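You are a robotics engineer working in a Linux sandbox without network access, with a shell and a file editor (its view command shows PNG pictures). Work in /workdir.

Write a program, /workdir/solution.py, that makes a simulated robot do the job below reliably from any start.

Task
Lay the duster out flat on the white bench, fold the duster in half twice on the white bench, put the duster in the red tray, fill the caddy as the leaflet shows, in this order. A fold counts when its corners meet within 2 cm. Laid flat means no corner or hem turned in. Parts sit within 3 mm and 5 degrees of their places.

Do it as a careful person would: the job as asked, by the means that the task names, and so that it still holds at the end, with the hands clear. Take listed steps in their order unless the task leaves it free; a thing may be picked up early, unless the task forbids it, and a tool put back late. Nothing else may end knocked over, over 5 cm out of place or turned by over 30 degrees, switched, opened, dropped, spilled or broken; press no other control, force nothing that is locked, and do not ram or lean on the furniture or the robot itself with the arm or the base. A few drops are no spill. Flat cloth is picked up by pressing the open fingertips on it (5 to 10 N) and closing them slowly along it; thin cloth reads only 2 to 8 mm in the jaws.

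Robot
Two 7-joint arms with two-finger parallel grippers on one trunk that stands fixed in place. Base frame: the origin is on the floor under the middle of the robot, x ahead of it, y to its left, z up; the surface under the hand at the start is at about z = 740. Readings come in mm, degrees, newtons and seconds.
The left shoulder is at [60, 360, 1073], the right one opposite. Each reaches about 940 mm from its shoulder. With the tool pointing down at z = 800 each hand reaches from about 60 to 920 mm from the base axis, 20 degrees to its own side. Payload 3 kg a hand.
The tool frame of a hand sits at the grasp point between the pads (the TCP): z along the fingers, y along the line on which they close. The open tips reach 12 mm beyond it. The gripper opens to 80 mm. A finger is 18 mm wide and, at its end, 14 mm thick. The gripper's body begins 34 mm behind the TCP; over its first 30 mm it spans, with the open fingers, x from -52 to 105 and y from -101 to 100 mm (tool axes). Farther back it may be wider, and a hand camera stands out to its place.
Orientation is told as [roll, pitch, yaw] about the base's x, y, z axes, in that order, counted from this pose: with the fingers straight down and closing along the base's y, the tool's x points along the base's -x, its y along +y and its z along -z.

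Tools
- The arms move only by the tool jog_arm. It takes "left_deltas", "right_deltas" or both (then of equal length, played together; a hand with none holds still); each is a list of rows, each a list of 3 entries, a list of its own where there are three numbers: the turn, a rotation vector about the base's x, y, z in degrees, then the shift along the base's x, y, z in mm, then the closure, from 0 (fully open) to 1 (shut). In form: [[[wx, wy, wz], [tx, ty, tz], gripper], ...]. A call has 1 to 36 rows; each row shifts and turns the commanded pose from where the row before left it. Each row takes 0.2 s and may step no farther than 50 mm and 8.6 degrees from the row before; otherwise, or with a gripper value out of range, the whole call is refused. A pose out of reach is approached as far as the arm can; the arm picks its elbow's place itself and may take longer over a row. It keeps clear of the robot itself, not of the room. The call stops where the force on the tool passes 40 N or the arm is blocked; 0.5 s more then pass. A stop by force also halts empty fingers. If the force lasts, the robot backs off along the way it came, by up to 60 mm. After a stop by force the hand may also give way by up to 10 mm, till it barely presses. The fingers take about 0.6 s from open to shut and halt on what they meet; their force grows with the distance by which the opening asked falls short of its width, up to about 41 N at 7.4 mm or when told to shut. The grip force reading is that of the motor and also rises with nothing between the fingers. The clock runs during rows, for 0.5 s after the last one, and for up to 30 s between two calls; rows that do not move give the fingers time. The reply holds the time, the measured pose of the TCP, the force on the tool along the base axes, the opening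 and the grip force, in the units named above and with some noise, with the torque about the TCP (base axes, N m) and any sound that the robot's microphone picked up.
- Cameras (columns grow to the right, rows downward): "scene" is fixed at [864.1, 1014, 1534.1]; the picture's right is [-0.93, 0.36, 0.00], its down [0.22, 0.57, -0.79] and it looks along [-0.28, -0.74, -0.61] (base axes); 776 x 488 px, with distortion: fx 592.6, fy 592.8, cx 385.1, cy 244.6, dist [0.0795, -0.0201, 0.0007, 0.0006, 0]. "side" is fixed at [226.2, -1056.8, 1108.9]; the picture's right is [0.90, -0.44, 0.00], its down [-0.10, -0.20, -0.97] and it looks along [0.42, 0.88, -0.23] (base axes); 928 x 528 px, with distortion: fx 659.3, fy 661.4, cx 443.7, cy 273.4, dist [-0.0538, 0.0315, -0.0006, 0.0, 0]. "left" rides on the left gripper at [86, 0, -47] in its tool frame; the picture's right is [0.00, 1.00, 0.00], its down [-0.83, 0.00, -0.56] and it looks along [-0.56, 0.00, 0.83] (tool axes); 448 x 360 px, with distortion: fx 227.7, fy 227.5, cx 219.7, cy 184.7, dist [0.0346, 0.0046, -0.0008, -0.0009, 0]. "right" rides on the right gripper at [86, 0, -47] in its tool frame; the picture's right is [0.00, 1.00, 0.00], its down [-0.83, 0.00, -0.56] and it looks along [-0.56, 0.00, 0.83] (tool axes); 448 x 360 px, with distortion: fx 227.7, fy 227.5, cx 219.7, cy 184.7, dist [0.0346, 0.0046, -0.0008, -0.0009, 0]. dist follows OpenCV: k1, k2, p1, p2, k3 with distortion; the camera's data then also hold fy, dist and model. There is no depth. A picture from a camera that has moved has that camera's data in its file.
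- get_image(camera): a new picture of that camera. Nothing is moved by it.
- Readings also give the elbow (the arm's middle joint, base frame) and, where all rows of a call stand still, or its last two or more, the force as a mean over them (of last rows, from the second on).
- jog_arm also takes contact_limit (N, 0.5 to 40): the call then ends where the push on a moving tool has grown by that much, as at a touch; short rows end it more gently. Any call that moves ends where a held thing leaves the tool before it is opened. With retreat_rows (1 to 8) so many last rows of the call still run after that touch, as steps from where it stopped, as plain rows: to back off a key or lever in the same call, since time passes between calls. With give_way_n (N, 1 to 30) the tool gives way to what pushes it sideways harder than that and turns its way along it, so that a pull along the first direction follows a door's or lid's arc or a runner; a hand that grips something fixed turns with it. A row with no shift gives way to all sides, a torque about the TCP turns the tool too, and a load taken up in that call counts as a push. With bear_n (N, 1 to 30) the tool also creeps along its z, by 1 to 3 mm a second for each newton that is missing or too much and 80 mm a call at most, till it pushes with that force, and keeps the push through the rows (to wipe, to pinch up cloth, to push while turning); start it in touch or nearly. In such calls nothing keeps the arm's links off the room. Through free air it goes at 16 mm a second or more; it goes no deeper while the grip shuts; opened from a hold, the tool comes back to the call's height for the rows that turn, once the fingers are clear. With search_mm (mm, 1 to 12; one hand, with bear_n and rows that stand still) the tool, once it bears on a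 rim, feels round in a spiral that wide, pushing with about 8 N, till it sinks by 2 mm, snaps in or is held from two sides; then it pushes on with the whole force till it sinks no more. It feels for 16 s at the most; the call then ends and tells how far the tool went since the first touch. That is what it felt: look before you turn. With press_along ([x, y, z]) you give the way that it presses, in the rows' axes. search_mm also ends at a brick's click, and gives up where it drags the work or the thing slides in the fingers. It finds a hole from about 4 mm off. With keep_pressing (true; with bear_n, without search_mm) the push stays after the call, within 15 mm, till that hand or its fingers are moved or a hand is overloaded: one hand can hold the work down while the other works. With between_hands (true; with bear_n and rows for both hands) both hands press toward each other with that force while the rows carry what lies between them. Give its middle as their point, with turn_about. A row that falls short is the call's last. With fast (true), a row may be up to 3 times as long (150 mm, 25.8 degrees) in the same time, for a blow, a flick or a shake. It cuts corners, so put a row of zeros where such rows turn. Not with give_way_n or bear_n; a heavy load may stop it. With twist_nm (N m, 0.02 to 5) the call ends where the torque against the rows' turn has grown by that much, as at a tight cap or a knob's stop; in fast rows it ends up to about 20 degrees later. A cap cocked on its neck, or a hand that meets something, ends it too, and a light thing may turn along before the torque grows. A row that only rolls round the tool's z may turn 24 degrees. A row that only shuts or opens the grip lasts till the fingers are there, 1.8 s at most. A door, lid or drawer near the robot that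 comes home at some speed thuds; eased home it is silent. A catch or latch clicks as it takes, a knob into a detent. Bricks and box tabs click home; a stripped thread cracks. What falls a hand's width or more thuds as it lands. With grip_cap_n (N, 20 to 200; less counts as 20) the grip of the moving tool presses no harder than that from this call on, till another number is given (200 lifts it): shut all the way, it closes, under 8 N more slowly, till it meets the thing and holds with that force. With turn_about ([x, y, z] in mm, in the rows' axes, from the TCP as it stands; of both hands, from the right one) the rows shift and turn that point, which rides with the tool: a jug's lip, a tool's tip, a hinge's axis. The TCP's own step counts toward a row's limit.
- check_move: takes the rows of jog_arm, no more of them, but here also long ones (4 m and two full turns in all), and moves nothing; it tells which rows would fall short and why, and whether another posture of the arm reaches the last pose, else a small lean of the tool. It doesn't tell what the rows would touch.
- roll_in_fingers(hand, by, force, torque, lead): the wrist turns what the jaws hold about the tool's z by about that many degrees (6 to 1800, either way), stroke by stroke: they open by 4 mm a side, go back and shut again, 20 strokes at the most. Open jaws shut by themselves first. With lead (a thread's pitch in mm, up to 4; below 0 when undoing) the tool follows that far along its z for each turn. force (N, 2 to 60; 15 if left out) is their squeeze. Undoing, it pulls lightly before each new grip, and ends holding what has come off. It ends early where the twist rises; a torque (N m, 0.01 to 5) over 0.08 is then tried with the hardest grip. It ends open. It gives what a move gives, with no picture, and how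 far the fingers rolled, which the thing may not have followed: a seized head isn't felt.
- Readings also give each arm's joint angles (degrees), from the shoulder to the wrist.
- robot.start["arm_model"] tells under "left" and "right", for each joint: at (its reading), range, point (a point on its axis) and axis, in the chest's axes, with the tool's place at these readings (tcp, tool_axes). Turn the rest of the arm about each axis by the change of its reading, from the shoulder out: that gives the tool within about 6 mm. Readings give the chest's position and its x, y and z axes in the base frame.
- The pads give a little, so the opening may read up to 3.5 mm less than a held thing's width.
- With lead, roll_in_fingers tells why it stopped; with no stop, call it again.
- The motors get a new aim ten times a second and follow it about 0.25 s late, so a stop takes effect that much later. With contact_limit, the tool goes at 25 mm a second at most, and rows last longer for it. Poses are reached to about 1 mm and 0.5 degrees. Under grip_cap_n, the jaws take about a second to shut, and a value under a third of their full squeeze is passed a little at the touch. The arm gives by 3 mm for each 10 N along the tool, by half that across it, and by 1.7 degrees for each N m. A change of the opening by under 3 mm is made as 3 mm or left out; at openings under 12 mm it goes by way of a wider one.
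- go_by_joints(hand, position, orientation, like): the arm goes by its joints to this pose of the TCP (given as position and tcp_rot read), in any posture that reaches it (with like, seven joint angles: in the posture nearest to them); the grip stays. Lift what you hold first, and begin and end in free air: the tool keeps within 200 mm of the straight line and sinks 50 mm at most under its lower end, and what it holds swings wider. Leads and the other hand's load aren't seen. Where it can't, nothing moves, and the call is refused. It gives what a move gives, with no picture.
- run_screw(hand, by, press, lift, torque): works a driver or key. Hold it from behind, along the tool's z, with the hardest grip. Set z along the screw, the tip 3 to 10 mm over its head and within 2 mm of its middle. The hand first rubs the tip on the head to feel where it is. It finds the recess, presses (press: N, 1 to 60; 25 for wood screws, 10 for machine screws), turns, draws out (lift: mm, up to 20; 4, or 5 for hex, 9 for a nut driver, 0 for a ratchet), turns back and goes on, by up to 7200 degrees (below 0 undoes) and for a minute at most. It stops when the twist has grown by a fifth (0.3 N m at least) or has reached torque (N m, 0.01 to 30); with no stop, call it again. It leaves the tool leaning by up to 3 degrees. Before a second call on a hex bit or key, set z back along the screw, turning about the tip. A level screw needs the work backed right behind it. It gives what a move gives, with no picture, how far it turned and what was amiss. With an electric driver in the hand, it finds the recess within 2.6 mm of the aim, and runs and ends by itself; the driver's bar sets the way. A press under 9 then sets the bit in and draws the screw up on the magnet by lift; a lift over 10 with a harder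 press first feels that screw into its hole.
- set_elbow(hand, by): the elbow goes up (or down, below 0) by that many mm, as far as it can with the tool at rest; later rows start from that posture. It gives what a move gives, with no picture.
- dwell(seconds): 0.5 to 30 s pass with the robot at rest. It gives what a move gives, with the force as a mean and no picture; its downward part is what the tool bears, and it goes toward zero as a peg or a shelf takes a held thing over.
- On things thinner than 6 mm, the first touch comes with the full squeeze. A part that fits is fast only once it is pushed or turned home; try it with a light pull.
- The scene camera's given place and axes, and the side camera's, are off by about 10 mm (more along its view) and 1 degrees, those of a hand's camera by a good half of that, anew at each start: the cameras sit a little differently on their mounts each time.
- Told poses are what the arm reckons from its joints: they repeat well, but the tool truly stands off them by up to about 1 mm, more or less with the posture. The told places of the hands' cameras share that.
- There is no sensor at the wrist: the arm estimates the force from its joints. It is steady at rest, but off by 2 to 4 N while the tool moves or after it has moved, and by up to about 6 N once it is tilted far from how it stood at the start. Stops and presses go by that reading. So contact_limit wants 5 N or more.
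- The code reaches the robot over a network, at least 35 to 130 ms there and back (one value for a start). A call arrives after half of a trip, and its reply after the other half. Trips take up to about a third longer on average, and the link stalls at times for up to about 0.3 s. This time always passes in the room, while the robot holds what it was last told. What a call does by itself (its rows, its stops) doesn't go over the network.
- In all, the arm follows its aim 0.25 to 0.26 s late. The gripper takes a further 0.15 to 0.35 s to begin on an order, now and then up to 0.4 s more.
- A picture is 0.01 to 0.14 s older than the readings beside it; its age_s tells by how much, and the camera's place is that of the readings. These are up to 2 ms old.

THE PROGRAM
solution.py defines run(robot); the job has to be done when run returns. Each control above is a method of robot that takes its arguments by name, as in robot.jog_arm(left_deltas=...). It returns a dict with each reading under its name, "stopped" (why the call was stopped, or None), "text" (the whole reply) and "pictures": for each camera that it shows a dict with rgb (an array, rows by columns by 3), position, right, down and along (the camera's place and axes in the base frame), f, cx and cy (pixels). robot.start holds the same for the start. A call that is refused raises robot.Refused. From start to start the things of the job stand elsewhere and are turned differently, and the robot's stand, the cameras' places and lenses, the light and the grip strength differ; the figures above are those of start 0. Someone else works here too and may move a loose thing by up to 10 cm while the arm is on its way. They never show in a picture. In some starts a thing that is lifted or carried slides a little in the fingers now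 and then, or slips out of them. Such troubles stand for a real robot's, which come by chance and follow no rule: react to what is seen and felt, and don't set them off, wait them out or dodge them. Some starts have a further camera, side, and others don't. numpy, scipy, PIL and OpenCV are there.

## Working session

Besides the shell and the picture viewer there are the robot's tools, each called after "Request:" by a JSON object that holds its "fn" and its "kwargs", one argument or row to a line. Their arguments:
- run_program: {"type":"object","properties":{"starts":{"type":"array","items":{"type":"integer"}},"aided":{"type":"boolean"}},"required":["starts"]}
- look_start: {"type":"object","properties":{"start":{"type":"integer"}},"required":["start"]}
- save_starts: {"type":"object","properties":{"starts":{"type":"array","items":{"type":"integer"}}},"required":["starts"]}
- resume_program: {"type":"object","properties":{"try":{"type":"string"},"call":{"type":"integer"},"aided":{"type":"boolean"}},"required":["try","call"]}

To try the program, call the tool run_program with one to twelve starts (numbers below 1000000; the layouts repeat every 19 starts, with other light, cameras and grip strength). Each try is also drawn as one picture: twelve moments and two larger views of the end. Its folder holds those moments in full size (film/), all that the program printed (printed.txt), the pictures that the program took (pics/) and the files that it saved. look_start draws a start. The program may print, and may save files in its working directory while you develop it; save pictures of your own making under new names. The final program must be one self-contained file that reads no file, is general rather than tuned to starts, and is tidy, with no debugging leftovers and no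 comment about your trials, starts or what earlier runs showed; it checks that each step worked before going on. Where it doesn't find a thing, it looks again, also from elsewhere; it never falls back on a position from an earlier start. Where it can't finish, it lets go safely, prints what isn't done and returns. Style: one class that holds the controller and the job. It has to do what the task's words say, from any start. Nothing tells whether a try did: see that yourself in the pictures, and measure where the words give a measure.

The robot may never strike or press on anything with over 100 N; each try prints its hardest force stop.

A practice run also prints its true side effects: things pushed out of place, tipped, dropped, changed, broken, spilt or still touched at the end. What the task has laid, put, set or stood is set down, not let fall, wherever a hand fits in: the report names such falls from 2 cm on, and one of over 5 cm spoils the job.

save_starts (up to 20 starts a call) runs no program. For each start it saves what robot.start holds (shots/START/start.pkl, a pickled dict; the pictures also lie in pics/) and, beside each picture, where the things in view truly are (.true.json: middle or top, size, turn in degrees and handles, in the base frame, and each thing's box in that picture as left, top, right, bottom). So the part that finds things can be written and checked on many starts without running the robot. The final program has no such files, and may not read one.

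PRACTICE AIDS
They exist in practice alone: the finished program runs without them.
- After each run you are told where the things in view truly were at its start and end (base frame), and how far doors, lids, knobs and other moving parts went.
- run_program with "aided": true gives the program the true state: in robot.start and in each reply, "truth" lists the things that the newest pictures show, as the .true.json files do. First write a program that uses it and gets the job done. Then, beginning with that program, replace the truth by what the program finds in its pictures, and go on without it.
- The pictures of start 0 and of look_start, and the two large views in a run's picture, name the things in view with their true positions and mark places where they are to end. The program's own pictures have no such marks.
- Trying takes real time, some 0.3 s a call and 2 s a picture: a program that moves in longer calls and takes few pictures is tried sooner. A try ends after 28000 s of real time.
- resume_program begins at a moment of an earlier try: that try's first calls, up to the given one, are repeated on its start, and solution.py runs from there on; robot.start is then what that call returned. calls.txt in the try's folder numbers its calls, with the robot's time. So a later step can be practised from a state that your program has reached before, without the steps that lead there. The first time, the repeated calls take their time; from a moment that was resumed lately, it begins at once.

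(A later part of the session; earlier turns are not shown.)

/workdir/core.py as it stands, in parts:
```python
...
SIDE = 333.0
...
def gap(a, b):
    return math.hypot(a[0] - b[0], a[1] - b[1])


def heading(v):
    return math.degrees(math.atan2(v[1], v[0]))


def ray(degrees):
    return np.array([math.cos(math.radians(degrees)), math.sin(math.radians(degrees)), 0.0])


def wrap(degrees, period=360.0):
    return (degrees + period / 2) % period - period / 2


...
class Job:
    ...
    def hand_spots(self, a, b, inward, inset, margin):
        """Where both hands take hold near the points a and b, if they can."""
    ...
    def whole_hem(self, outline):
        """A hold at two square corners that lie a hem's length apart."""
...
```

View /workdir/v/a.png

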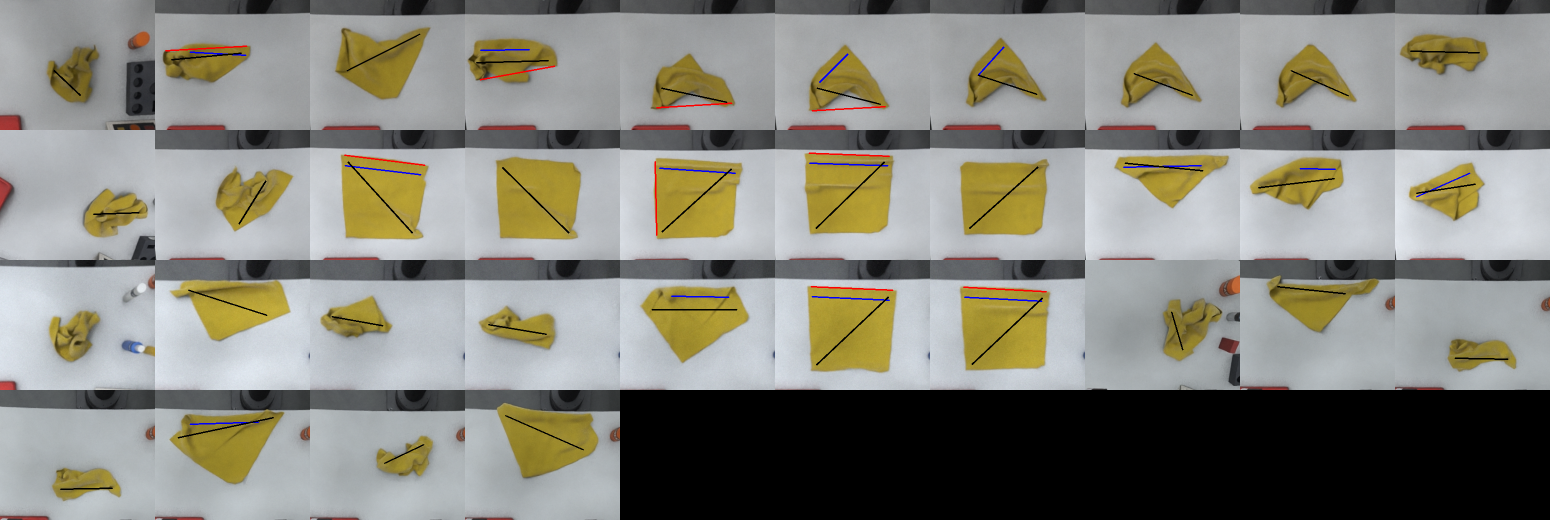

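```bash
cd /workdir; ls; wc -l core.py dev.py setup.py e10.py; cat core.py
```

```text
__pycache__
core.py
dev.py
e1.py
e10.py
e2.py
e3.py
e4.py
e5.py
e6.py
e7.py
e8.py
e9.py
last.sh
lib.py
mk.sh
mont.py
pics
runs
setup.py
shots
solution.py
start0
truth.py
v
views.py
  470 core.py
   27 dev.py
   35 setup.py
   22 e10.py
  554 total
import math

import cv2
import numpy as np
from scipy.optimize import least_squares
from scipy.spatial.transform import Rotation

HANDS = ('left', 'right')
UP = np.array([0.0, 0.0, 1.0])
AHEAD = np.array([1.0, 0.0, 0.0])
ACROSS = np.array([0.0, 1.0, 0.0])
FINGERS_DOWN = np.diag([-1.0, 1.0, -1.0])
SHOULDER = {'left': np.array([60.0, 360.0, 1073.0]), 'right': np.array([60.0, -360.0, 1073.0])}
MID_YAW = {'left': -45.0, 'right': 45.0}
BENCH = 740.0
TOUCH = BENCH + 14.0
SIDE = 333.0


def unit(v):
    v = np.asarray(v, float)
    return v / (np.linalg.norm(v) + 1e-12)


def at(p, z):
    return np.array([p[0], p[1], z], float)


def gap(a, b):
    return math.hypot(a[0] - b[0], a[1] - b[1])


def heading(v):
    return math.degrees(math.atan2(v[1], v[0]))


def ray(degrees):
    return np.array([math.cos(math.radians(degrees)), math.sin(math.radians(degrees)), 0.0])


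def wrap(degrees, period=360.0):
    return (degrees + period / 2) % period - period / 2


def spin(vector):
    return Rotation.from_rotvec(np.asarray(vector, float), degrees=True).as_matrix()


def facing(out, lean=0.0):
    """Fingers down, the camera on the side `out`, the hand leaning that way by `lean`."""
    out = unit(at(out, 0))
    return spin(lean * np.cross(UP, out)) @ spin((heading(out) - 180) * UP) @ FINGERS_DOWN


class Job:
    def __init__(self, robot):
        self.robot = robot
        self.now = robot.start
        self.closure = {h: 0.0 if self.width(h) > 70 else 1 - self.width(h) / 80 for h in HANDS}
        self.mount = {h: np.zeros(6) for h in HANDS}

    # ---------------------------------------------------------------- motion

    def note(self, *words):
        pass

    def place(self, hand):
        return np.array(self.now[hand + '_position'], float)

    def turn(self, hand):
        return Rotation.from_euler('xyz', self.now[hand + '_tcp_rot'], degrees=True).as_matrix() @ FINGERS_DOWN

    def width(self, hand):
        return float(self.now[hand + '_grip_width'])

    @staticmethod
    def split(hand, place, turn):
        """Tilt and yaw of a pose, the yaw counted so that the wrist never winds past its ends."""
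        axis = np.cross(-UP, turn[:, 2])
        tilt = unit(axis) * math.degrees(math.atan2(np.linalg.norm(axis), -turn[2, 2]))
        middle = heading(place - SHOULDER[hand]) + MID_YAW[hand]
        return tilt, middle + wrap(heading(-(spin(-tilt) @ turn)[:, 0]) - middle)

    def rows(self, ways, step):
        """Rows along straight legs through (place, turn, closure) marks; None keeps a value."""
        last = {h: (self.place(h), self.turn(h), self.closure[h]) for h in ways}
        rows = {h: [] for h in ways}
        for marks in zip(*ways.values()):
            legs, count = {}, 1
            for hand, mark in zip(ways, marks):
                start = last[hand]
                end = tuple(s if m is None else m for m, s in zip(tuple(mark) + (None, None), start))
                (tilt0, yaw0), (tilt1, yaw1) = self.split(hand, *start[:2]), self.split(hand, *end[:2])
                legs[hand] = (start, end, tilt0, yaw0, tilt1, yaw1)
                swing = math.hypot(np.linalg.norm(tilt1 - tilt0) + 0.3 * abs(yaw1 - yaw0), yaw1 - yaw0)
                count = max(count, math.ceil(np.linalg.norm(end[0] - start[0]) / step), math.ceil(swing / 8.3))
            for hand, (start, end, tilt0, yaw0, tilt1, yaw1) in legs.items():
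                before = start[1]
                for share in np.arange(1, count + 1) / count:
                    turn = spin(tilt0 + (tilt1 - tilt0) * share) @ spin((yaw0 + (yaw1 - yaw0) * share) * UP) @ FINGERS_DOWN
                    rows[hand].append([Rotation.from_matrix(turn @ before.T).as_rotvec(degrees=True).tolist(),
                                       ((end[0] - start[0]) / count).tolist(),
                                       float(start[2] + (end[2] - start[2]) * share)])
                    before = turn
                last[hand] = end
        return rows, last

    def jog(self, rows, **options):
        for first in range(0, len(next(iter(rows.values()))), 36):
            part = {h: r[first:first + 36] for h, r in rows.items()}
            self.now = self.robot.jog_arm(**{h + '_deltas': r for h, r in part.items()}, **options)
            for hand, r in part.items():
                self.closure[hand] = r[-1][2]
            if self.now['stopped']:
                self.note('STOP', self.now['stopped'][:100])
                return False
        return True

    def move(self, ways, step=45.0, rest=0, **options):
        """Moves the hands together through their marks; tells whether they all arrived."""
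        ways = {h: w if isinstance(w, list) else [w] for h, w in ways.items()}
        rows, goal = self.rows(ways, step)
        for hand in rows:
            rows[hand] += [[[0, 0, 0], [0, 0, 0], float(goal[hand][2])]] * rest
        if not self.jog(rows, **options):
            return False
        arrived = all(np.linalg.norm(self.place(h) - goal[h][0]) < 6 and
                      Rotation.from_matrix(self.turn(h) @ goal[h][1].T).magnitude() < 0.06 for h in rows)
        if not arrived:
            self.note('SHORT', {h: (self.place(h).round().tolist(), goal[h][0].round().tolist()) for h in rows},
                      [t[t.find('row'):][:150] for t in self.now['text'].split('\n') if 'out of reach' in t])
        return arrived

    def shift(self, steps, **options):
        return self.move({h: (self.place(h) + s,) for h, s in steps.items()}, **options)

    def jaws(self, widths, count=1, **options):
        return self.jog({h: [[[0, 0, 0], [0, 0, 0], 1 - w / 80]] * count for h, w in widths.items()}, **options)

    # ---------------------------------------------------------------- cameras

    def picture(self, camera):
        shot = self.robot.get_image(camera=camera)['pictures'][camera]
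        return {'camera': camera, 'rgb': np.asarray(shot['rgb']), 'place': np.array(shot['position'], float),
                'axes': np.column_stack([shot['right'], shot['down'], shot['along']]),
                'focal': np.array([shot['f'], shot.get('fy', shot['f'])]), 'centre': np.array([shot['cx'], shot['cy']]),
                'dist': np.array(shot.get('dist', np.zeros(5)), float)}

    def lens(self, view, mount=None):
        """The camera's place and axes, corrected by what is known of its mount."""
        mount = self.mount.get(view['camera'], np.zeros(6)) if mount is None else mount
        return view['place'] + view['axes'] @ mount[:3], view['axes'] @ spin(mount[3:])

    def project(self, view, points, mount=None):
        place, axes = self.lens(view, mount)
        local = (np.asarray(points, float) - place) @ axes
        depth = np.maximum(local[..., 2], 1e-3)
        x, y = np.clip(local[..., 0] / depth, -3, 3), np.clip(local[..., 1] / depth, -3, 3)
        k1, k2, p1, p2, k3 = view['dist']
        r2 = np.minimum(x * x + y * y, 2.5)
        radial = 1 + r2 * (k1 + r2 * (k2 + r2 * k3))
        return np.stack([x * radial + 2 * p1 * x * y + p2 * (r2 + 2 * x * x),
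                         y * radial + p1 * (r2 + 2 * y * y) + 2 * p2 * x * y], -1) * view['focal'] + view['centre']

    @staticmethod
    def sights(view, pixels):
        """Lines of sight through pixels, in the camera's own axes."""
        (fx, fy), (cx, cy) = view['focal'], view['centre']
        flat = cv2.undistortPoints(np.asarray(pixels, float).reshape(-1, 1, 2), np.array([[fx, 0, cx], [0, fy, cy], [0, 0, 1]]), view['dist'])
        return np.column_stack([flat[:, 0], np.ones(len(flat))])

    def on_level(self, view, pixels, z, mount=None):
        place, axes = self.lens(view, mount)
        lines = self.sights(view, pixels) @ axes.T
        return place + lines * ((z - place[2]) / np.minimum(lines[:, 2], -1e-3))[:, None]

    @staticmethod
    def aim(target, out, distance, slant=0.0):
        """The hand pose whose camera sees `target` clear of the fingers, from `slant` degrees toward `out`."""
        turn = facing(out, slant - 24)
        toward = spin(slant * np.cross(UP, unit(at(out, 0)))) @ UP
        return target + toward * distance - turn @ np.array([86.0, 0.0, -47.0]), turn

    @staticmethod
    def yellow(view):
        rgb = cv2.GaussianBlur(view['rgb'].astype(np.float32), (0, 0), 0.8)
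        red, green, blue = rgb[..., 0], rgb[..., 1], rgb[..., 2]
        chroma = np.minimum(red, green) - blue
        sure = (chroma > 0.17 * (red + green + blue) + 6) & (green > 0.68 * red) & (green < 1.15 * red)
        sure = cv2.erode(sure.astype(np.uint8), np.ones((3, 3), np.uint8)).astype(np.float32)
        weight = cv2.blur(sure, (9, 9))
        level = cv2.blur(chroma * sure, (9, 9)) / np.maximum(weight, 1e-4)
        return np.where(weight > 0.02, np.maximum(np.clip(chroma / np.maximum(level, 1), 0, 1), sure), 0).astype(np.float32)

    def duster_outline(self, view, near):
        """The outline, on the bench, of the yellow patch that is largest around `near`."""
        fine = cv2.resize(self.yellow(view), None, fx=3, fy=3, interpolation=cv2.INTER_CUBIC)
        best = None
        for contour in cv2.findContours((fine > 0.5).astype(np.uint8), cv2.RETR_EXTERNAL, cv2.CHAIN_APPROX_NONE)[0]:
            if len(contour) < 200:
                continue
            pixels = (contour[:, 0] - 1.0) / 3
            points = self.on_level(view, pixels, BENCH + 2)[:, :2]
            size = cv2.contourArea(points.astype(np.float32))
            if size > 9000 and gap(points.mean(0), near) < 420 and (best is None or size > best[0]):
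                best = size, points
        return None if best is None else self.resample(best[1])

    @staticmethod
    def resample(points):
        """A closed line, smoothed, counter-clockwise, with a point every 2 mm."""
        if cv2.contourArea(points.astype(np.float32), True) < 0:
            points = points[::-1]
        points = np.mean([np.roll(points, k, 0) for k in range(-3, 4)], 0)
        closed = np.vstack([points, points[:1]])
        run = np.r_[0, np.cumsum(np.linalg.norm(np.diff(closed, axis=0), axis=1))]
        marks = np.arange(0, run[-1], 2.0)
        return np.column_stack([np.interp(marks, run, closed[:, 0]), np.interp(marks, run, closed[:, 1]), np.zeros(len(marks))])

    # ---------------------------------------------------------------- the duster's shape

    @staticmethod
    def straight(outline, index, way, limit=170.0, slack=5.0):
        """How far the outline runs straight from a point, and in which direction."""
        points = outline[(index + way * np.arange(3, int(limit / 2) + 1)) % len(outline)]
        count = 12
        while count < len(points):
            along = unit(points[count] - points[0])
            if np.abs(np.cross(points[:count] - points[0], along)[:, 2]).max() > slack:
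                break
            count += 1
        count = max(12, count - 3)
        along = np.linalg.svd(points[:count] - points[:count].mean(0), full_matrices=False)[2][0]
        along = along * np.sign(along @ (points[count - 1] - points[0]))
        return 2.0 * (count + 2), along, points[:count].mean(0)

    def corners(self, outline):
        """The outline's pointed places, each with its two edges."""
        back, on = np.roll(outline, 12, 0) - outline, np.roll(outline, -12, 0) - outline
        opening = np.degrees(np.arctan2(np.cross(on, back)[:, 2], (on * back).sum(1))) % 360
        found = []
        for index in np.flatnonzero(opening < 135):
            if opening[index] > opening[(index + np.arange(-10, 11)) % len(outline)].min():
                continue
            (run0, edge0, mean0), (run1, edge1, mean1) = (self.straight(outline, index, way, 110) for way in (-1, 1))
            angle = (heading(edge0) - heading(edge1)) % 360
            tip = outline[index]
            if 30 < angle < 140:
                cross = mean0 + edge0 * np.cross(mean1 - mean0, edge1)[2] / np.cross(edge0, edge1)[2]
                tip = cross if gap(cross, tip) < 9 else tip
            found.append({'index': index, 'tip': tip, 'back': edge0, 'on': edge1, 'angle': angle, 'run': min(run0, run1),
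                          'blunt': gap(tip, outline[index])})
        return found

    def sheet(self, outline, length, breadth):
        """The four corners of an outline that is a clean rectangle of this size, else None."""
        box = cv2.boxPoints(cv2.minAreaRect(outline[:, :2].astype(np.float32)))
        box = np.column_stack([box, np.zeros(4)])
        if np.cross(box[1] - box[0], box[2] - box[1])[2] < 0:
            box = box[::-1]
        for _ in range(2):
            lines = []
            for a, b in zip(box, np.roll(box, -1, 0)):
                along = unit(b - a)
                run, off = (outline - a) @ along, np.cross(along, outline - a)[:, 2]
                points = outline[(run > 12) & (run < gap(a, b) - 12) & (np.abs(off) < 25)]
                if len(points) < 20:
                    return None
                lines.append((points.mean(0), np.linalg.svd(points - points.mean(0), full_matrices=False)[2][0]))
            box = np.array([m + e * np.cross(n - m, f)[2] / np.cross(e, f)[2] for (m, e), (n, f) in zip(lines[-1:] + lines[:-1], lines)])
        if (gap(box[0], box[1]) < gap(box[1], box[2])) != (length < breadth):
            box = np.roll(box, 1, 0)
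        sides = np.linalg.norm(box - np.roll(box, -1, 0), axis=1)
        stray = max(abs(cv2.pointPolygonTest(box[:, :2].astype(np.float32), (float(x), float(y)), True)) for x, y, _ in outline)
        blunt = max(np.linalg.norm(outline - corner, axis=1).min() for corner in box)
        self.note('sheet', box[:, :2].round().tolist(), sides.round(), 'stray %.1f blunt %.1f' % (stray, blunt))
        if np.abs(sides - [length, breadth] * 2).max() > 12 or stray > 8 or blunt > 11:
            return None
        return box

    # ---------------------------------------------------------------- handling cloth

    @staticmethod
    def rest_pose(hand):
        if hand == 'left':
            return np.array([420.0, 200.0, 1060.0]), facing(ACROSS)
        return np.array([430.0, -480.0, 1060.0]), facing(-ACROSS)

    def see_duster(self, near, distance=470.0):
        self.move({'left': [(at(self.place('left'), max(self.place('left')[2], 930)), None, 0.0), self.rest_pose('left')],
                   'right': [(at(self.place('right'), max(self.place('right')[2], 930)), None, 0.0),
                             self.aim(at(near, BENCH), -AHEAD, distance)]}, rest=1)
        return self.duster_outline(self.picture('right'), near)

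    def out_for(self, hand, place, closing):
        """The side for the camera, across the closing line, that leaves the wrist the most play."""
        out = np.cross(UP, unit(closing))
        middle = heading(place - SHOULDER[hand]) + MID_YAW[hand] + 180
        return out if out @ ray(middle) > 0 else -out

    def clearance(self, place, turn, opening=50.0):
        """The least distance between a hand at this pose and the things that stand on the bench."""
        least = 1000.0
        for spot, radius, top in self.obstacles:
            local = (np.array([at(spot, z) for z in np.linspace(BENCH, top, 7)]) - place) @ turn
            for low, high in (([-52, -101, -220], [105, 101, -34]), ([-9, -opening / 2 - 16, -34], [9, opening / 2 + 16, 12])):
                least = min(least, np.linalg.norm(np.maximum(0, np.maximum(low - local, local - high)), axis=1).min() - radius)
        return least

    def workable(self, hand, place, turn):
        wrist = place - 207 * turn[:, 2] - SHOULDER[hand]
        return 285 < np.linalg.norm(wrist[:2]) < 786 and self.clearance(at(place, TOUCH), turn) > 14

    def pinch(self, spots, opening=50.0):
        """Gathers cloth at each hand's (place, turn, drift); the tool drifts that far while it shuts."""
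        ajar = 1 - opening / 80
        ways = {}
        for hand, (place, turn, _) in spots.items():
            aside = at(turn[:, 0], 0) * 25 * (len(spots) - 1)
            ways[hand] = [(at(place + aside, 930), turn, ajar), (at(place, 820),), (at(place, TOUCH + 8),)]
        if not self.move(ways):
            return False
        self.jaws({h: opening for h in spots}, 4, bear_n=7)
        rows = {h: [[[0, 0, 0], (drift / 5 - 0.02 * UP).tolist(), ajar + (1 - ajar) * k / 5] for k in range(1, 6)] +
                   [[[0, 0, 0], [0, 0, 0], 1.0]] * 2 for h, (_, _, drift) in spots.items()}
        self.jog(rows, bear_n=7)
        self.shift({h: 20 * UP for h in spots})
        self.note('pinched', {h: self.width(h) for h in spots})
        if all(self.width(h) > 0.8 for h in spots):
            return True
        self.shift({h: -14 * UP for h in spots})
        self.let_go({h: -drift for h, (_, _, drift) in spots.items()})
        return False

    @staticmethod
    def spread_hands(middle, course, span, lean=0.0):
        """Poses of both hands on a level line that runs from the right hand to the left."""
        out = ray(course)
        return {'left': (middle + out * span / 2, facing(out, lean)), 'right': (middle - out * span / 2, facing(-out, lean))}

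    def line(self):
        left, right = self.place('left'), self.place('right')
        return (left + right) / 2, 100 + wrap(heading(left - right) - 100), gap(left, right)

    def carry(self, stations, lean, step=35.0, **options):
        """Carries cloth in both hands through (middle, course, span) stations without straining it."""
        poses, last = [], self.line()
        for station in stations:
            for share in np.linspace(0, 1, 2 + int(abs(station[1] - last[1]) / 14))[1:]:
                poses.append(self.spread_hands(*(a + (b - a) * share for a, b in zip(last, station)), lean))
            last = station
        return self.move({h: [p[h] for p in poses] for h in HANDS}, step, **options)

    def let_go(self, drifts, opening=44.0):
        rows = {h: [[[0, 0, 0], (drift / 4).tolist(), 1 - opening / 80 * k / 4] for k in range(1, 5)] +
                   [[[0, 0, 0], [0, 0, 0], 1 - opening / 80]] * 2 for h, drift in drifts.items()}
        self.jog(rows)
        self.shift({h: 60 * UP for h in drifts})

    def stretch(self, most):
        left, right = self.place('left'), self.place('right')
        reach = unit(left - right) * max(0.0, most - gap(left, right)) / 2
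        self.shift({'left': reach, 'right': -reach}, step=5, contact_limit=5)
        self.note('stretched', round(self.line()[2]))
        return self.line()[2]

    def draw_out(self, outline, turn_off=0.0):
        """Lifts the duster by one spot and draws it over the bench, so that a corner trails."""
        middle, best = outline.mean(0), None
        for index in range(0, len(outline), 6):
            inward = unit(middle - outline[index])
            place = outline[index] + inward * 30
            turn = facing(self.out_for('right', place, inward))
            cost = -inward @ ray(70 + turn_off) - min(self.clearance(at(place, TOUCH), turn), 50) / 30
            if self.workable('right', place, turn) and (best is None or cost < best[0]):
                best = cost, (place, turn, inward * 25)
        self.note('draw_out', best and best[1][0].round())
        if best is None or not self.pinch({'right': best[1]}):
            return
        here = self.place('right')
        start, end = np.array([self.zone[0] - 150, self.zone[1] + 70, 0]), self.zone + [110, -235, 0]
        self.move({'right': [(at([here[0] - 20, min(here[1], self.zone[1] - 30)], 820),), (at(start + [60, -30, 0], 1150), facing(-ACROSS)), (at(start, 1215),)]}, rest=1)
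        self.move({'right': [(at(start + (end - start) * 0.8, 850), facing(ray(-45))), (at(end, 775),)]}, 35)
        self.let_go({'right': np.zeros(3)})

    def hand_spots(self, a, b, inward, inset, margin):
        """Where both hands take hold near the points a and b, if they can."""
        for left, right in ((a, b), (b, a)):
            out = unit(left - right)
            if not 40 < heading(out) % 360 < 185:
                continue
            for lean in (10, 20) if gap(a, b) > 230 else (20,):
                spots = {h: (p - o * margin + inward * inset, facing(o, lean), inward * 25) for h, p, o in (('left', left, out), ('right', right, -out))}
                if all(self.workable(h, *spots[h][:2]) for h in HANDS):
                    return spots, lean
        return None

    def whole_hem(self, outline):
        """A hold at two square corners that lie a hem's length apart."""
        best, least = None, 50.0
        corners = [c for c in self.corners(outline) if 66 < c['angle'] < 114]
        for a in corners:
            for b in corners:
                length = gap(a['tip'], b['tip'])
                if not SIDE - 45 < length < SIDE + 15:
                    continue
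                course = heading(b['tip'] - a['tip'])
                skew = abs(wrap(heading(a['on']) - course)), abs(wrap(heading(-b['back']) - course))
                cost = (abs(length - SIDE) / 2 + sum(skew) / 2 + abs(a['angle'] - 90) / 2 + abs(b['angle'] - 90) / 2 +
                        max(0, 70 - a['run']) / 4 + max(0, 70 - b['run']) / 4 + 8 * abs(ray(course)[0]) ** 3 + a['blunt'] + b['blunt'] - 8)
                hold = max(skew) < 25 and cost < least and self.hand_spots(a['tip'], b['tip'], ray(course + 90), self.inset, 13)
                if hold:
                    best, least = hold, cost
        return best

    def part_hem(self, outline):
        """A hold on the longest straight edge that trailed when the duster was last laid."""
        best, most = None, 0.0
        for corner in self.corners(outline):
            for way in (-1, 1):
                run, along, _ = self.straight(outline, corner['index'], way, SIDE, 9.0)
                inward = np.cross(UP, along * way)
                for length in np.arange(run, 165, -25.0):
                    worth = length - 2 * abs(corner['angle'] - 90) - 0.4 * (corner['tip'][0] - outline[:, 0].min())
                    hold = inward[0] > 0.2 and worth > most and self.hand_spots(corner['tip'], corner['tip'] + along * length, inward, 34, 16)
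                    if hold:
                        best, most = hold, worth
        return best

    def far_ends(self, outline):
        """A hold at two spots of the duster that lie as far apart as can be reached."""
        points = outline[::5]
        apart = np.linalg.norm(points[:, None] - points[None], axis=2)
        shape = outline[:, :2].astype(np.float32)
        for flat in np.argsort(-np.triu(apart), axis=None)[:3000:3]:
            a, b = points[flat // len(points)], points[flat % len(points)]
            inside = min(cv2.pointPolygonTest(shape, tuple(map(float, (p + unit(q - p) * 32)[:2])), True) for p, q in ((a, b), (b, a)))
            hold = gap(a, b) > 200 and inside > 13 and self.hand_spots(a, b, np.zeros(3), 0, 32)
            if hold:
                return hold
        return None

    def lay_out(self, spots, lean, span):
        """Lifts the duster in both hands, takes up the slack and draws it over the bench's near edge."""
        if not self.pinch(spots):
            return
        middle, course, width = self.line()
        left = self.zone[1] + SIDE / 2 - 13
        self.carry([(at(middle + (self.zone - middle) * 0.4, 900), course, width),
                    (np.array([self.zone[0] - 60, self.zone[1], 1110.0]), 90, width)], lean, 45)
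        span = self.stretch(400) - 6 if span is None else max(span, width)
        end = self.zone[0] + SIDE / 2 - 26
        begin = max(end - 430, 265)
        marks = [(begin, 1110), (begin + 25, 1010), (end - 105, 835), (end - 12, 784), (end + 3, 777), (end, TOUCH + 7)]
        self.carry([(np.array([x, left - max(span, 260) / 2, z]), 90, span) for x, z in marks], lean, 32)
        self.let_go({h: AHEAD * self.sweep for h in HANDS})

    def fold(self, a, b, end, course, way, lean, lead):
        """Lifts the duster by the line from a to b and lays it down doubled, its fold at `end`."""
        out = unit(a - b)
        forward = np.cross(out, UP) * np.sign(np.cross(ray(course), UP) @ way)
        spots = {h: (p - o * 15 - forward * lead, facing(o, lean), np.zeros(3)) for h, p, o in (('left', a, out), ('right', b, -out))}
        if not self.pinch(spots):
            return False
        middle, start, span = self.line()
        self.carry([(at(middle, 945), start, span), (at(end - way * 215, 945), course, span)], lean, 30)
        marks = [(165, 890), (70, 803), (20, 772), (0, TOUCH + 8)]
        done = self.carry([(at(end - way * back, z), course, span) for back, z in marks], lean, 25)
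        self.let_go({h: way * 8 for h in HANDS}, 32)
        return done
```

```bash
cd /workdir; cat dev.py setup.py e10.py mk.sh views.py
```

```text
import time, pickle, json, traceback
class Spy:
    def __init__(s, robot): s.r = robot; s.start = robot.start; s.Refused = robot.Refused; s.truth = {}; s.n = 0; s.take(robot.start)
    def take(s, rep):
        for t in rep.get('truth', []) or []: s.truth[t['name'] + ('_top' if 'top' in t else '')] = t
        return rep
    def __getattr__(s, k):
        def f(**kw):
            s.n += 1
            return s.take(getattr(s.r, k)(**kw))
        return f
class Dev(Job):
    def __init__(self, robot):
        self.t0 = time.time(); self.shots = []
        super().__init__(Spy(robot)); self.T = self.robot.truth
    def note(self, *a):
        with open('log.txt', 'a') as f: print('[%3d %5.1f|%4.0f]' % (self.robot.n, self.now['time'], time.time() - self.t0), *a, file=f)
    def picture(self, cam):
        v = super().picture(cam); v['truth'] = json.loads(json.dumps(self.T)); v['n'] = self.robot.n
        if cam in HANDS: v['tcp'] = self.place(cam); v['turn'] = self.turn(cam); v['width'] = self.width(cam)
        with open('views.pkl', 'ab') as f: pickle.dump(v, f)
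        return v
    def duster(self, tag=''):
        d = self.T.get('duster')
        if d: self.note('TRUE', tag, np.array(d['own_corners'], int).tolist(), 'top', d['top_z'], 'open', d['lies_open']); return np.array(d['own_corners'])

SIZES = {'bottle': (20, 105), 'tube': (14, 102), 'can': (17, 108), 'loupe': (15, 58), 'block': (24, 65), 'pot': (23, 60), 'brush': (17, 82)}
def setup(robot, slide=True):
    j = Dev(robot); T = j.T
    B = np.array(T['white bench_top']['top']); j.B = B
    j.obstacles = [(np.array(v['centre']), SIZES[k.split()[-1]][0], BENCH + SIZES[k.split()[-1]][1]) for k, v in T.items() if k.split()[-1] in SIZES]
    ys = [o[0][1] - o[1] for o in j.obstacles]
    if B[0] < 660: ys.append(B[1] + 10)
    park = min(B[0] + 90, 830)
    j.zone = np.array([min(max(B[0] - 340 + 185, 520), park - 187), np.clip(min(ys) - 285, B[1] - 260, -220), 0])
    j.rng = np.random.default_rng(int(j.place('left').sum() * 10))
    if not slide: return j
    tray = np.array(T['red tray']['centre']); R = facing(-ACROSS)
    j.move({'right': [(at([450, -350], 1000), R, 0.5)], 'left': [j.rest_pose('left')]})
    for side, goal in ([(1, [tray[0] + 110, tray[1] - 90])] if tray[0] < 480 else []) + [(-1, [park + 122, tray[1] - 90])]:
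        g = tray + [119 * side, 0, 0]
        j.move({'right': [(at(g, 830), R, 0.5), (at(g, 761),)]}, 35); j.jaws({'right': 0})
        j.move({'right': [(at([g[0] + 40, goal[1]], 762),), (at([goal[0] + 119 * side, goal[1]], 762),)]}, 35)
        j.jaws({'right': 40}); j.shift({'right': np.array([-10, 0, 80])}); tray = at(goal, 0)
    return j
def spreadc(c): return round(max(np.linalg.norm(a - b) for a in c for b in c))
def folds(j, box):
    c = np.array(j.T['duster']['own_corners']); off = at(c.mean(0) - box.mean(0), 0); box = box + off; j.note('camera off', off.round(1))
    mids = (box + np.roll(box, -1, 0)) / 2
    a, b = max(((mids[k], mids[(k + 2) % 4]) for k in range(4)), key=lambda p: (p[0] - p[1]) @ ray(100))
    course = 150; way = ray(course - 90)
    if not j.fold(a, b, j.zone + [0, -10, 0] + way * 62, course, way, 10, 4.5): return
    o = j.see_duster(j.zone, 400); c = j.duster('fold1'); box = j.sheet(o, SIDE, 171)
    k = np.argsort(c @ ray(course)); j.note('FOLD1', [((c[p] - c[q]) @ np.column_stack([way, ray(course)])).round().tolist() for p, q in (k[:2], k[2:])])
    if box is None: return
    box = box + off; mids = (box + np.roll(box, -1, 0)) / 2
    a, b = sorted((mids[0], mids[2]), key=lambda p: -p @ way); way = AHEAD
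    if not j.fold(a, b, j.zone + way * 70, 90, way, 19, 4.5): return
    o = j.see_duster(j.zone, 330); c = j.duster('fold2'); box = j.sheet(o, 172, 171); j.note('FOLD2', spreadc(c), (c - c.mean(0)).round()[:, :2].tolist())
    return box

def run(robot):
    j = setup(robot); last = 'start'; best = 0; stale = 0; near = (np.array(j.T['duster']['centre']) + j.zone) / 2
    while time.time() - j.t0 < 1300:
        o = j.see_duster(near); j.duster('look'); near = j.zone
        if o is None: j.note('lost'); return
        j.inset = float(j.rng.choice([0, 8])); j.sweep = float(j.rng.choice([8, 22]))
        area = cv2.contourArea(o[:, :2].astype(np.float32)) / SIDE ** 2
        box = j.sheet(o, SIDE, SIDE) if area > 0.85 else None
        if box is not None:
            j.note('FLAT'); folds(j, box); last = 'start'; best = 0; continue
        stale = stale + 1 if area < min(best + 0.04, 0.8) and last != 'D' else 0; best = max(best, area)
        kind, hold = 'D', None
        if last != 'start' and stale < 2:
            for kind, finder in (('H', j.whole_hem), ('E', j.part_hem), ('T', j.far_ends)):
                hold = (kind == 'T' or last != 'D') and finder(o)
                if hold: break
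        if not hold: kind = 'D'; best = 0
        j.note('DO', kind, 'area %.2f' % area, j.inset, j.sweep, hold and [hold[0][h][0].round()[:2].tolist() for h in HANDS])
        if hold: j.lay_out(*hold, {'H': SIDE - 30, 'E': 0, 'T': None}[kind])
        else: j.draw_out(o, 0 if last == 'start' else j.rng.uniform(-60, 60))
        last = kind
#!/bin/sh
cat core.py dev.py setup.py "$1" > solution.py; python3 -m py_compile solution.py
import pickle,glob,sys,numpy as np,cv2
def load(d):
    out=[]
    with open(d+'/views.pkl','rb') as f:
        while True:
            try: out.append(pickle.load(f))
            except EOFError: return out
def grid(ims,cols,scale,out='v/a.png',labels=None):
    T=[]
    for i,im in enumerate(ims):
        im=cv2.resize(np.ascontiguousarray(im),None,fx=scale,fy=scale,interpolation=cv2.INTER_AREA if scale<1 else cv2.INTER_CUBIC)
        if T: im=cv2.resize(im,T[0].shape[1::-1])
        if labels: cv2.putText(im,str(labels[i]),(2,12),0,0.42,(255,0,0),1)
        T.append(im)
    while len(T)%cols: T.append(T[0]*0)
    cv2.imwrite(out,np.vstack([np.hstack(T[i:i+cols]) for i in range(0,len(T),cols)])[:,:,::-1])
if __name__=='__main__':
    ims=[];L=[]
    for d in sys.argv[3:]:
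        d,_,sel=d.partition(':'); V=load('runs/'+d)
        if sel and sel[0].isalpha(): V=[v for v in V if v['camera']==sel]
        elif sel:
            a,b=map(int,sel.split('-')); V=[v for v in V if a<=v['n']<=b]
        ims+=[v['rgb'] for v in V]; L+=['%s %d'%(d[9:],v['n']) for v in V]
    grid(ims,int(sys.argv[1]),float(sys.argv[2]),labels=L)
```

```bash
cd /workdir; python3 - <<'E'
s=open('core.py').read()
old=s[s.index("    def whole_hem"):s.index("    def part_hem")]
new='''    def whole_hem(self, outline):
        """A hold at two square corners that have a whole hem between them."""
        area = cv2.contourArea(outline[:, :2].astype(np.float32)) / SIDE ** 2
        best, least = None, 50.0 + 120 * max(0.0, area - 0.7)
        corners = [c for c in self.corners(outline) if 62 < c['angle'] < 118]
        for a in corners:
            for b in corners:
                length = gap(a['tip'], b['tip'])
                if area < 0.45 or not SIDE - 50 < length < SIDE + 15:
                    continue
                course = heading(b['tip'] - a['tip'])
                between = np.roll(outline, -a['index'], 0)[:(b['index'] - a['index']) % len(outline)]
                if np.abs(np.cross(ray(course), between - a['tip'])[:, 2]).max() > 32:
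                    continue
                skew = abs(wrap(heading(a['on']) - course)), abs(wrap(heading(-b['back']) - course))
                cost = (abs(length - SIDE) / 2 + sum(skew) / 2 + abs(a['angle'] - 90) / 2 + abs(b['angle'] - 90) / 2 +
                        max(0, 70 - a['run']) / 4 + max(0, 70 - b['run']) / 4 + 8 * abs(ray(course)[0]) ** 3 + a['blunt'] + b['blunt'] - 8)
                hold = max(skew) < 25 and cost < least and self.hand_spots(a['tip'], b['tip'], ray(course + 90), self.inset, 13)
                if hold:
                    best, least = hold, cost
        return best

'''
s=s.replace(old,new)
open('core.py','w').write(s)
E
./mk.sh e10.py
```

```text
(no output)
```

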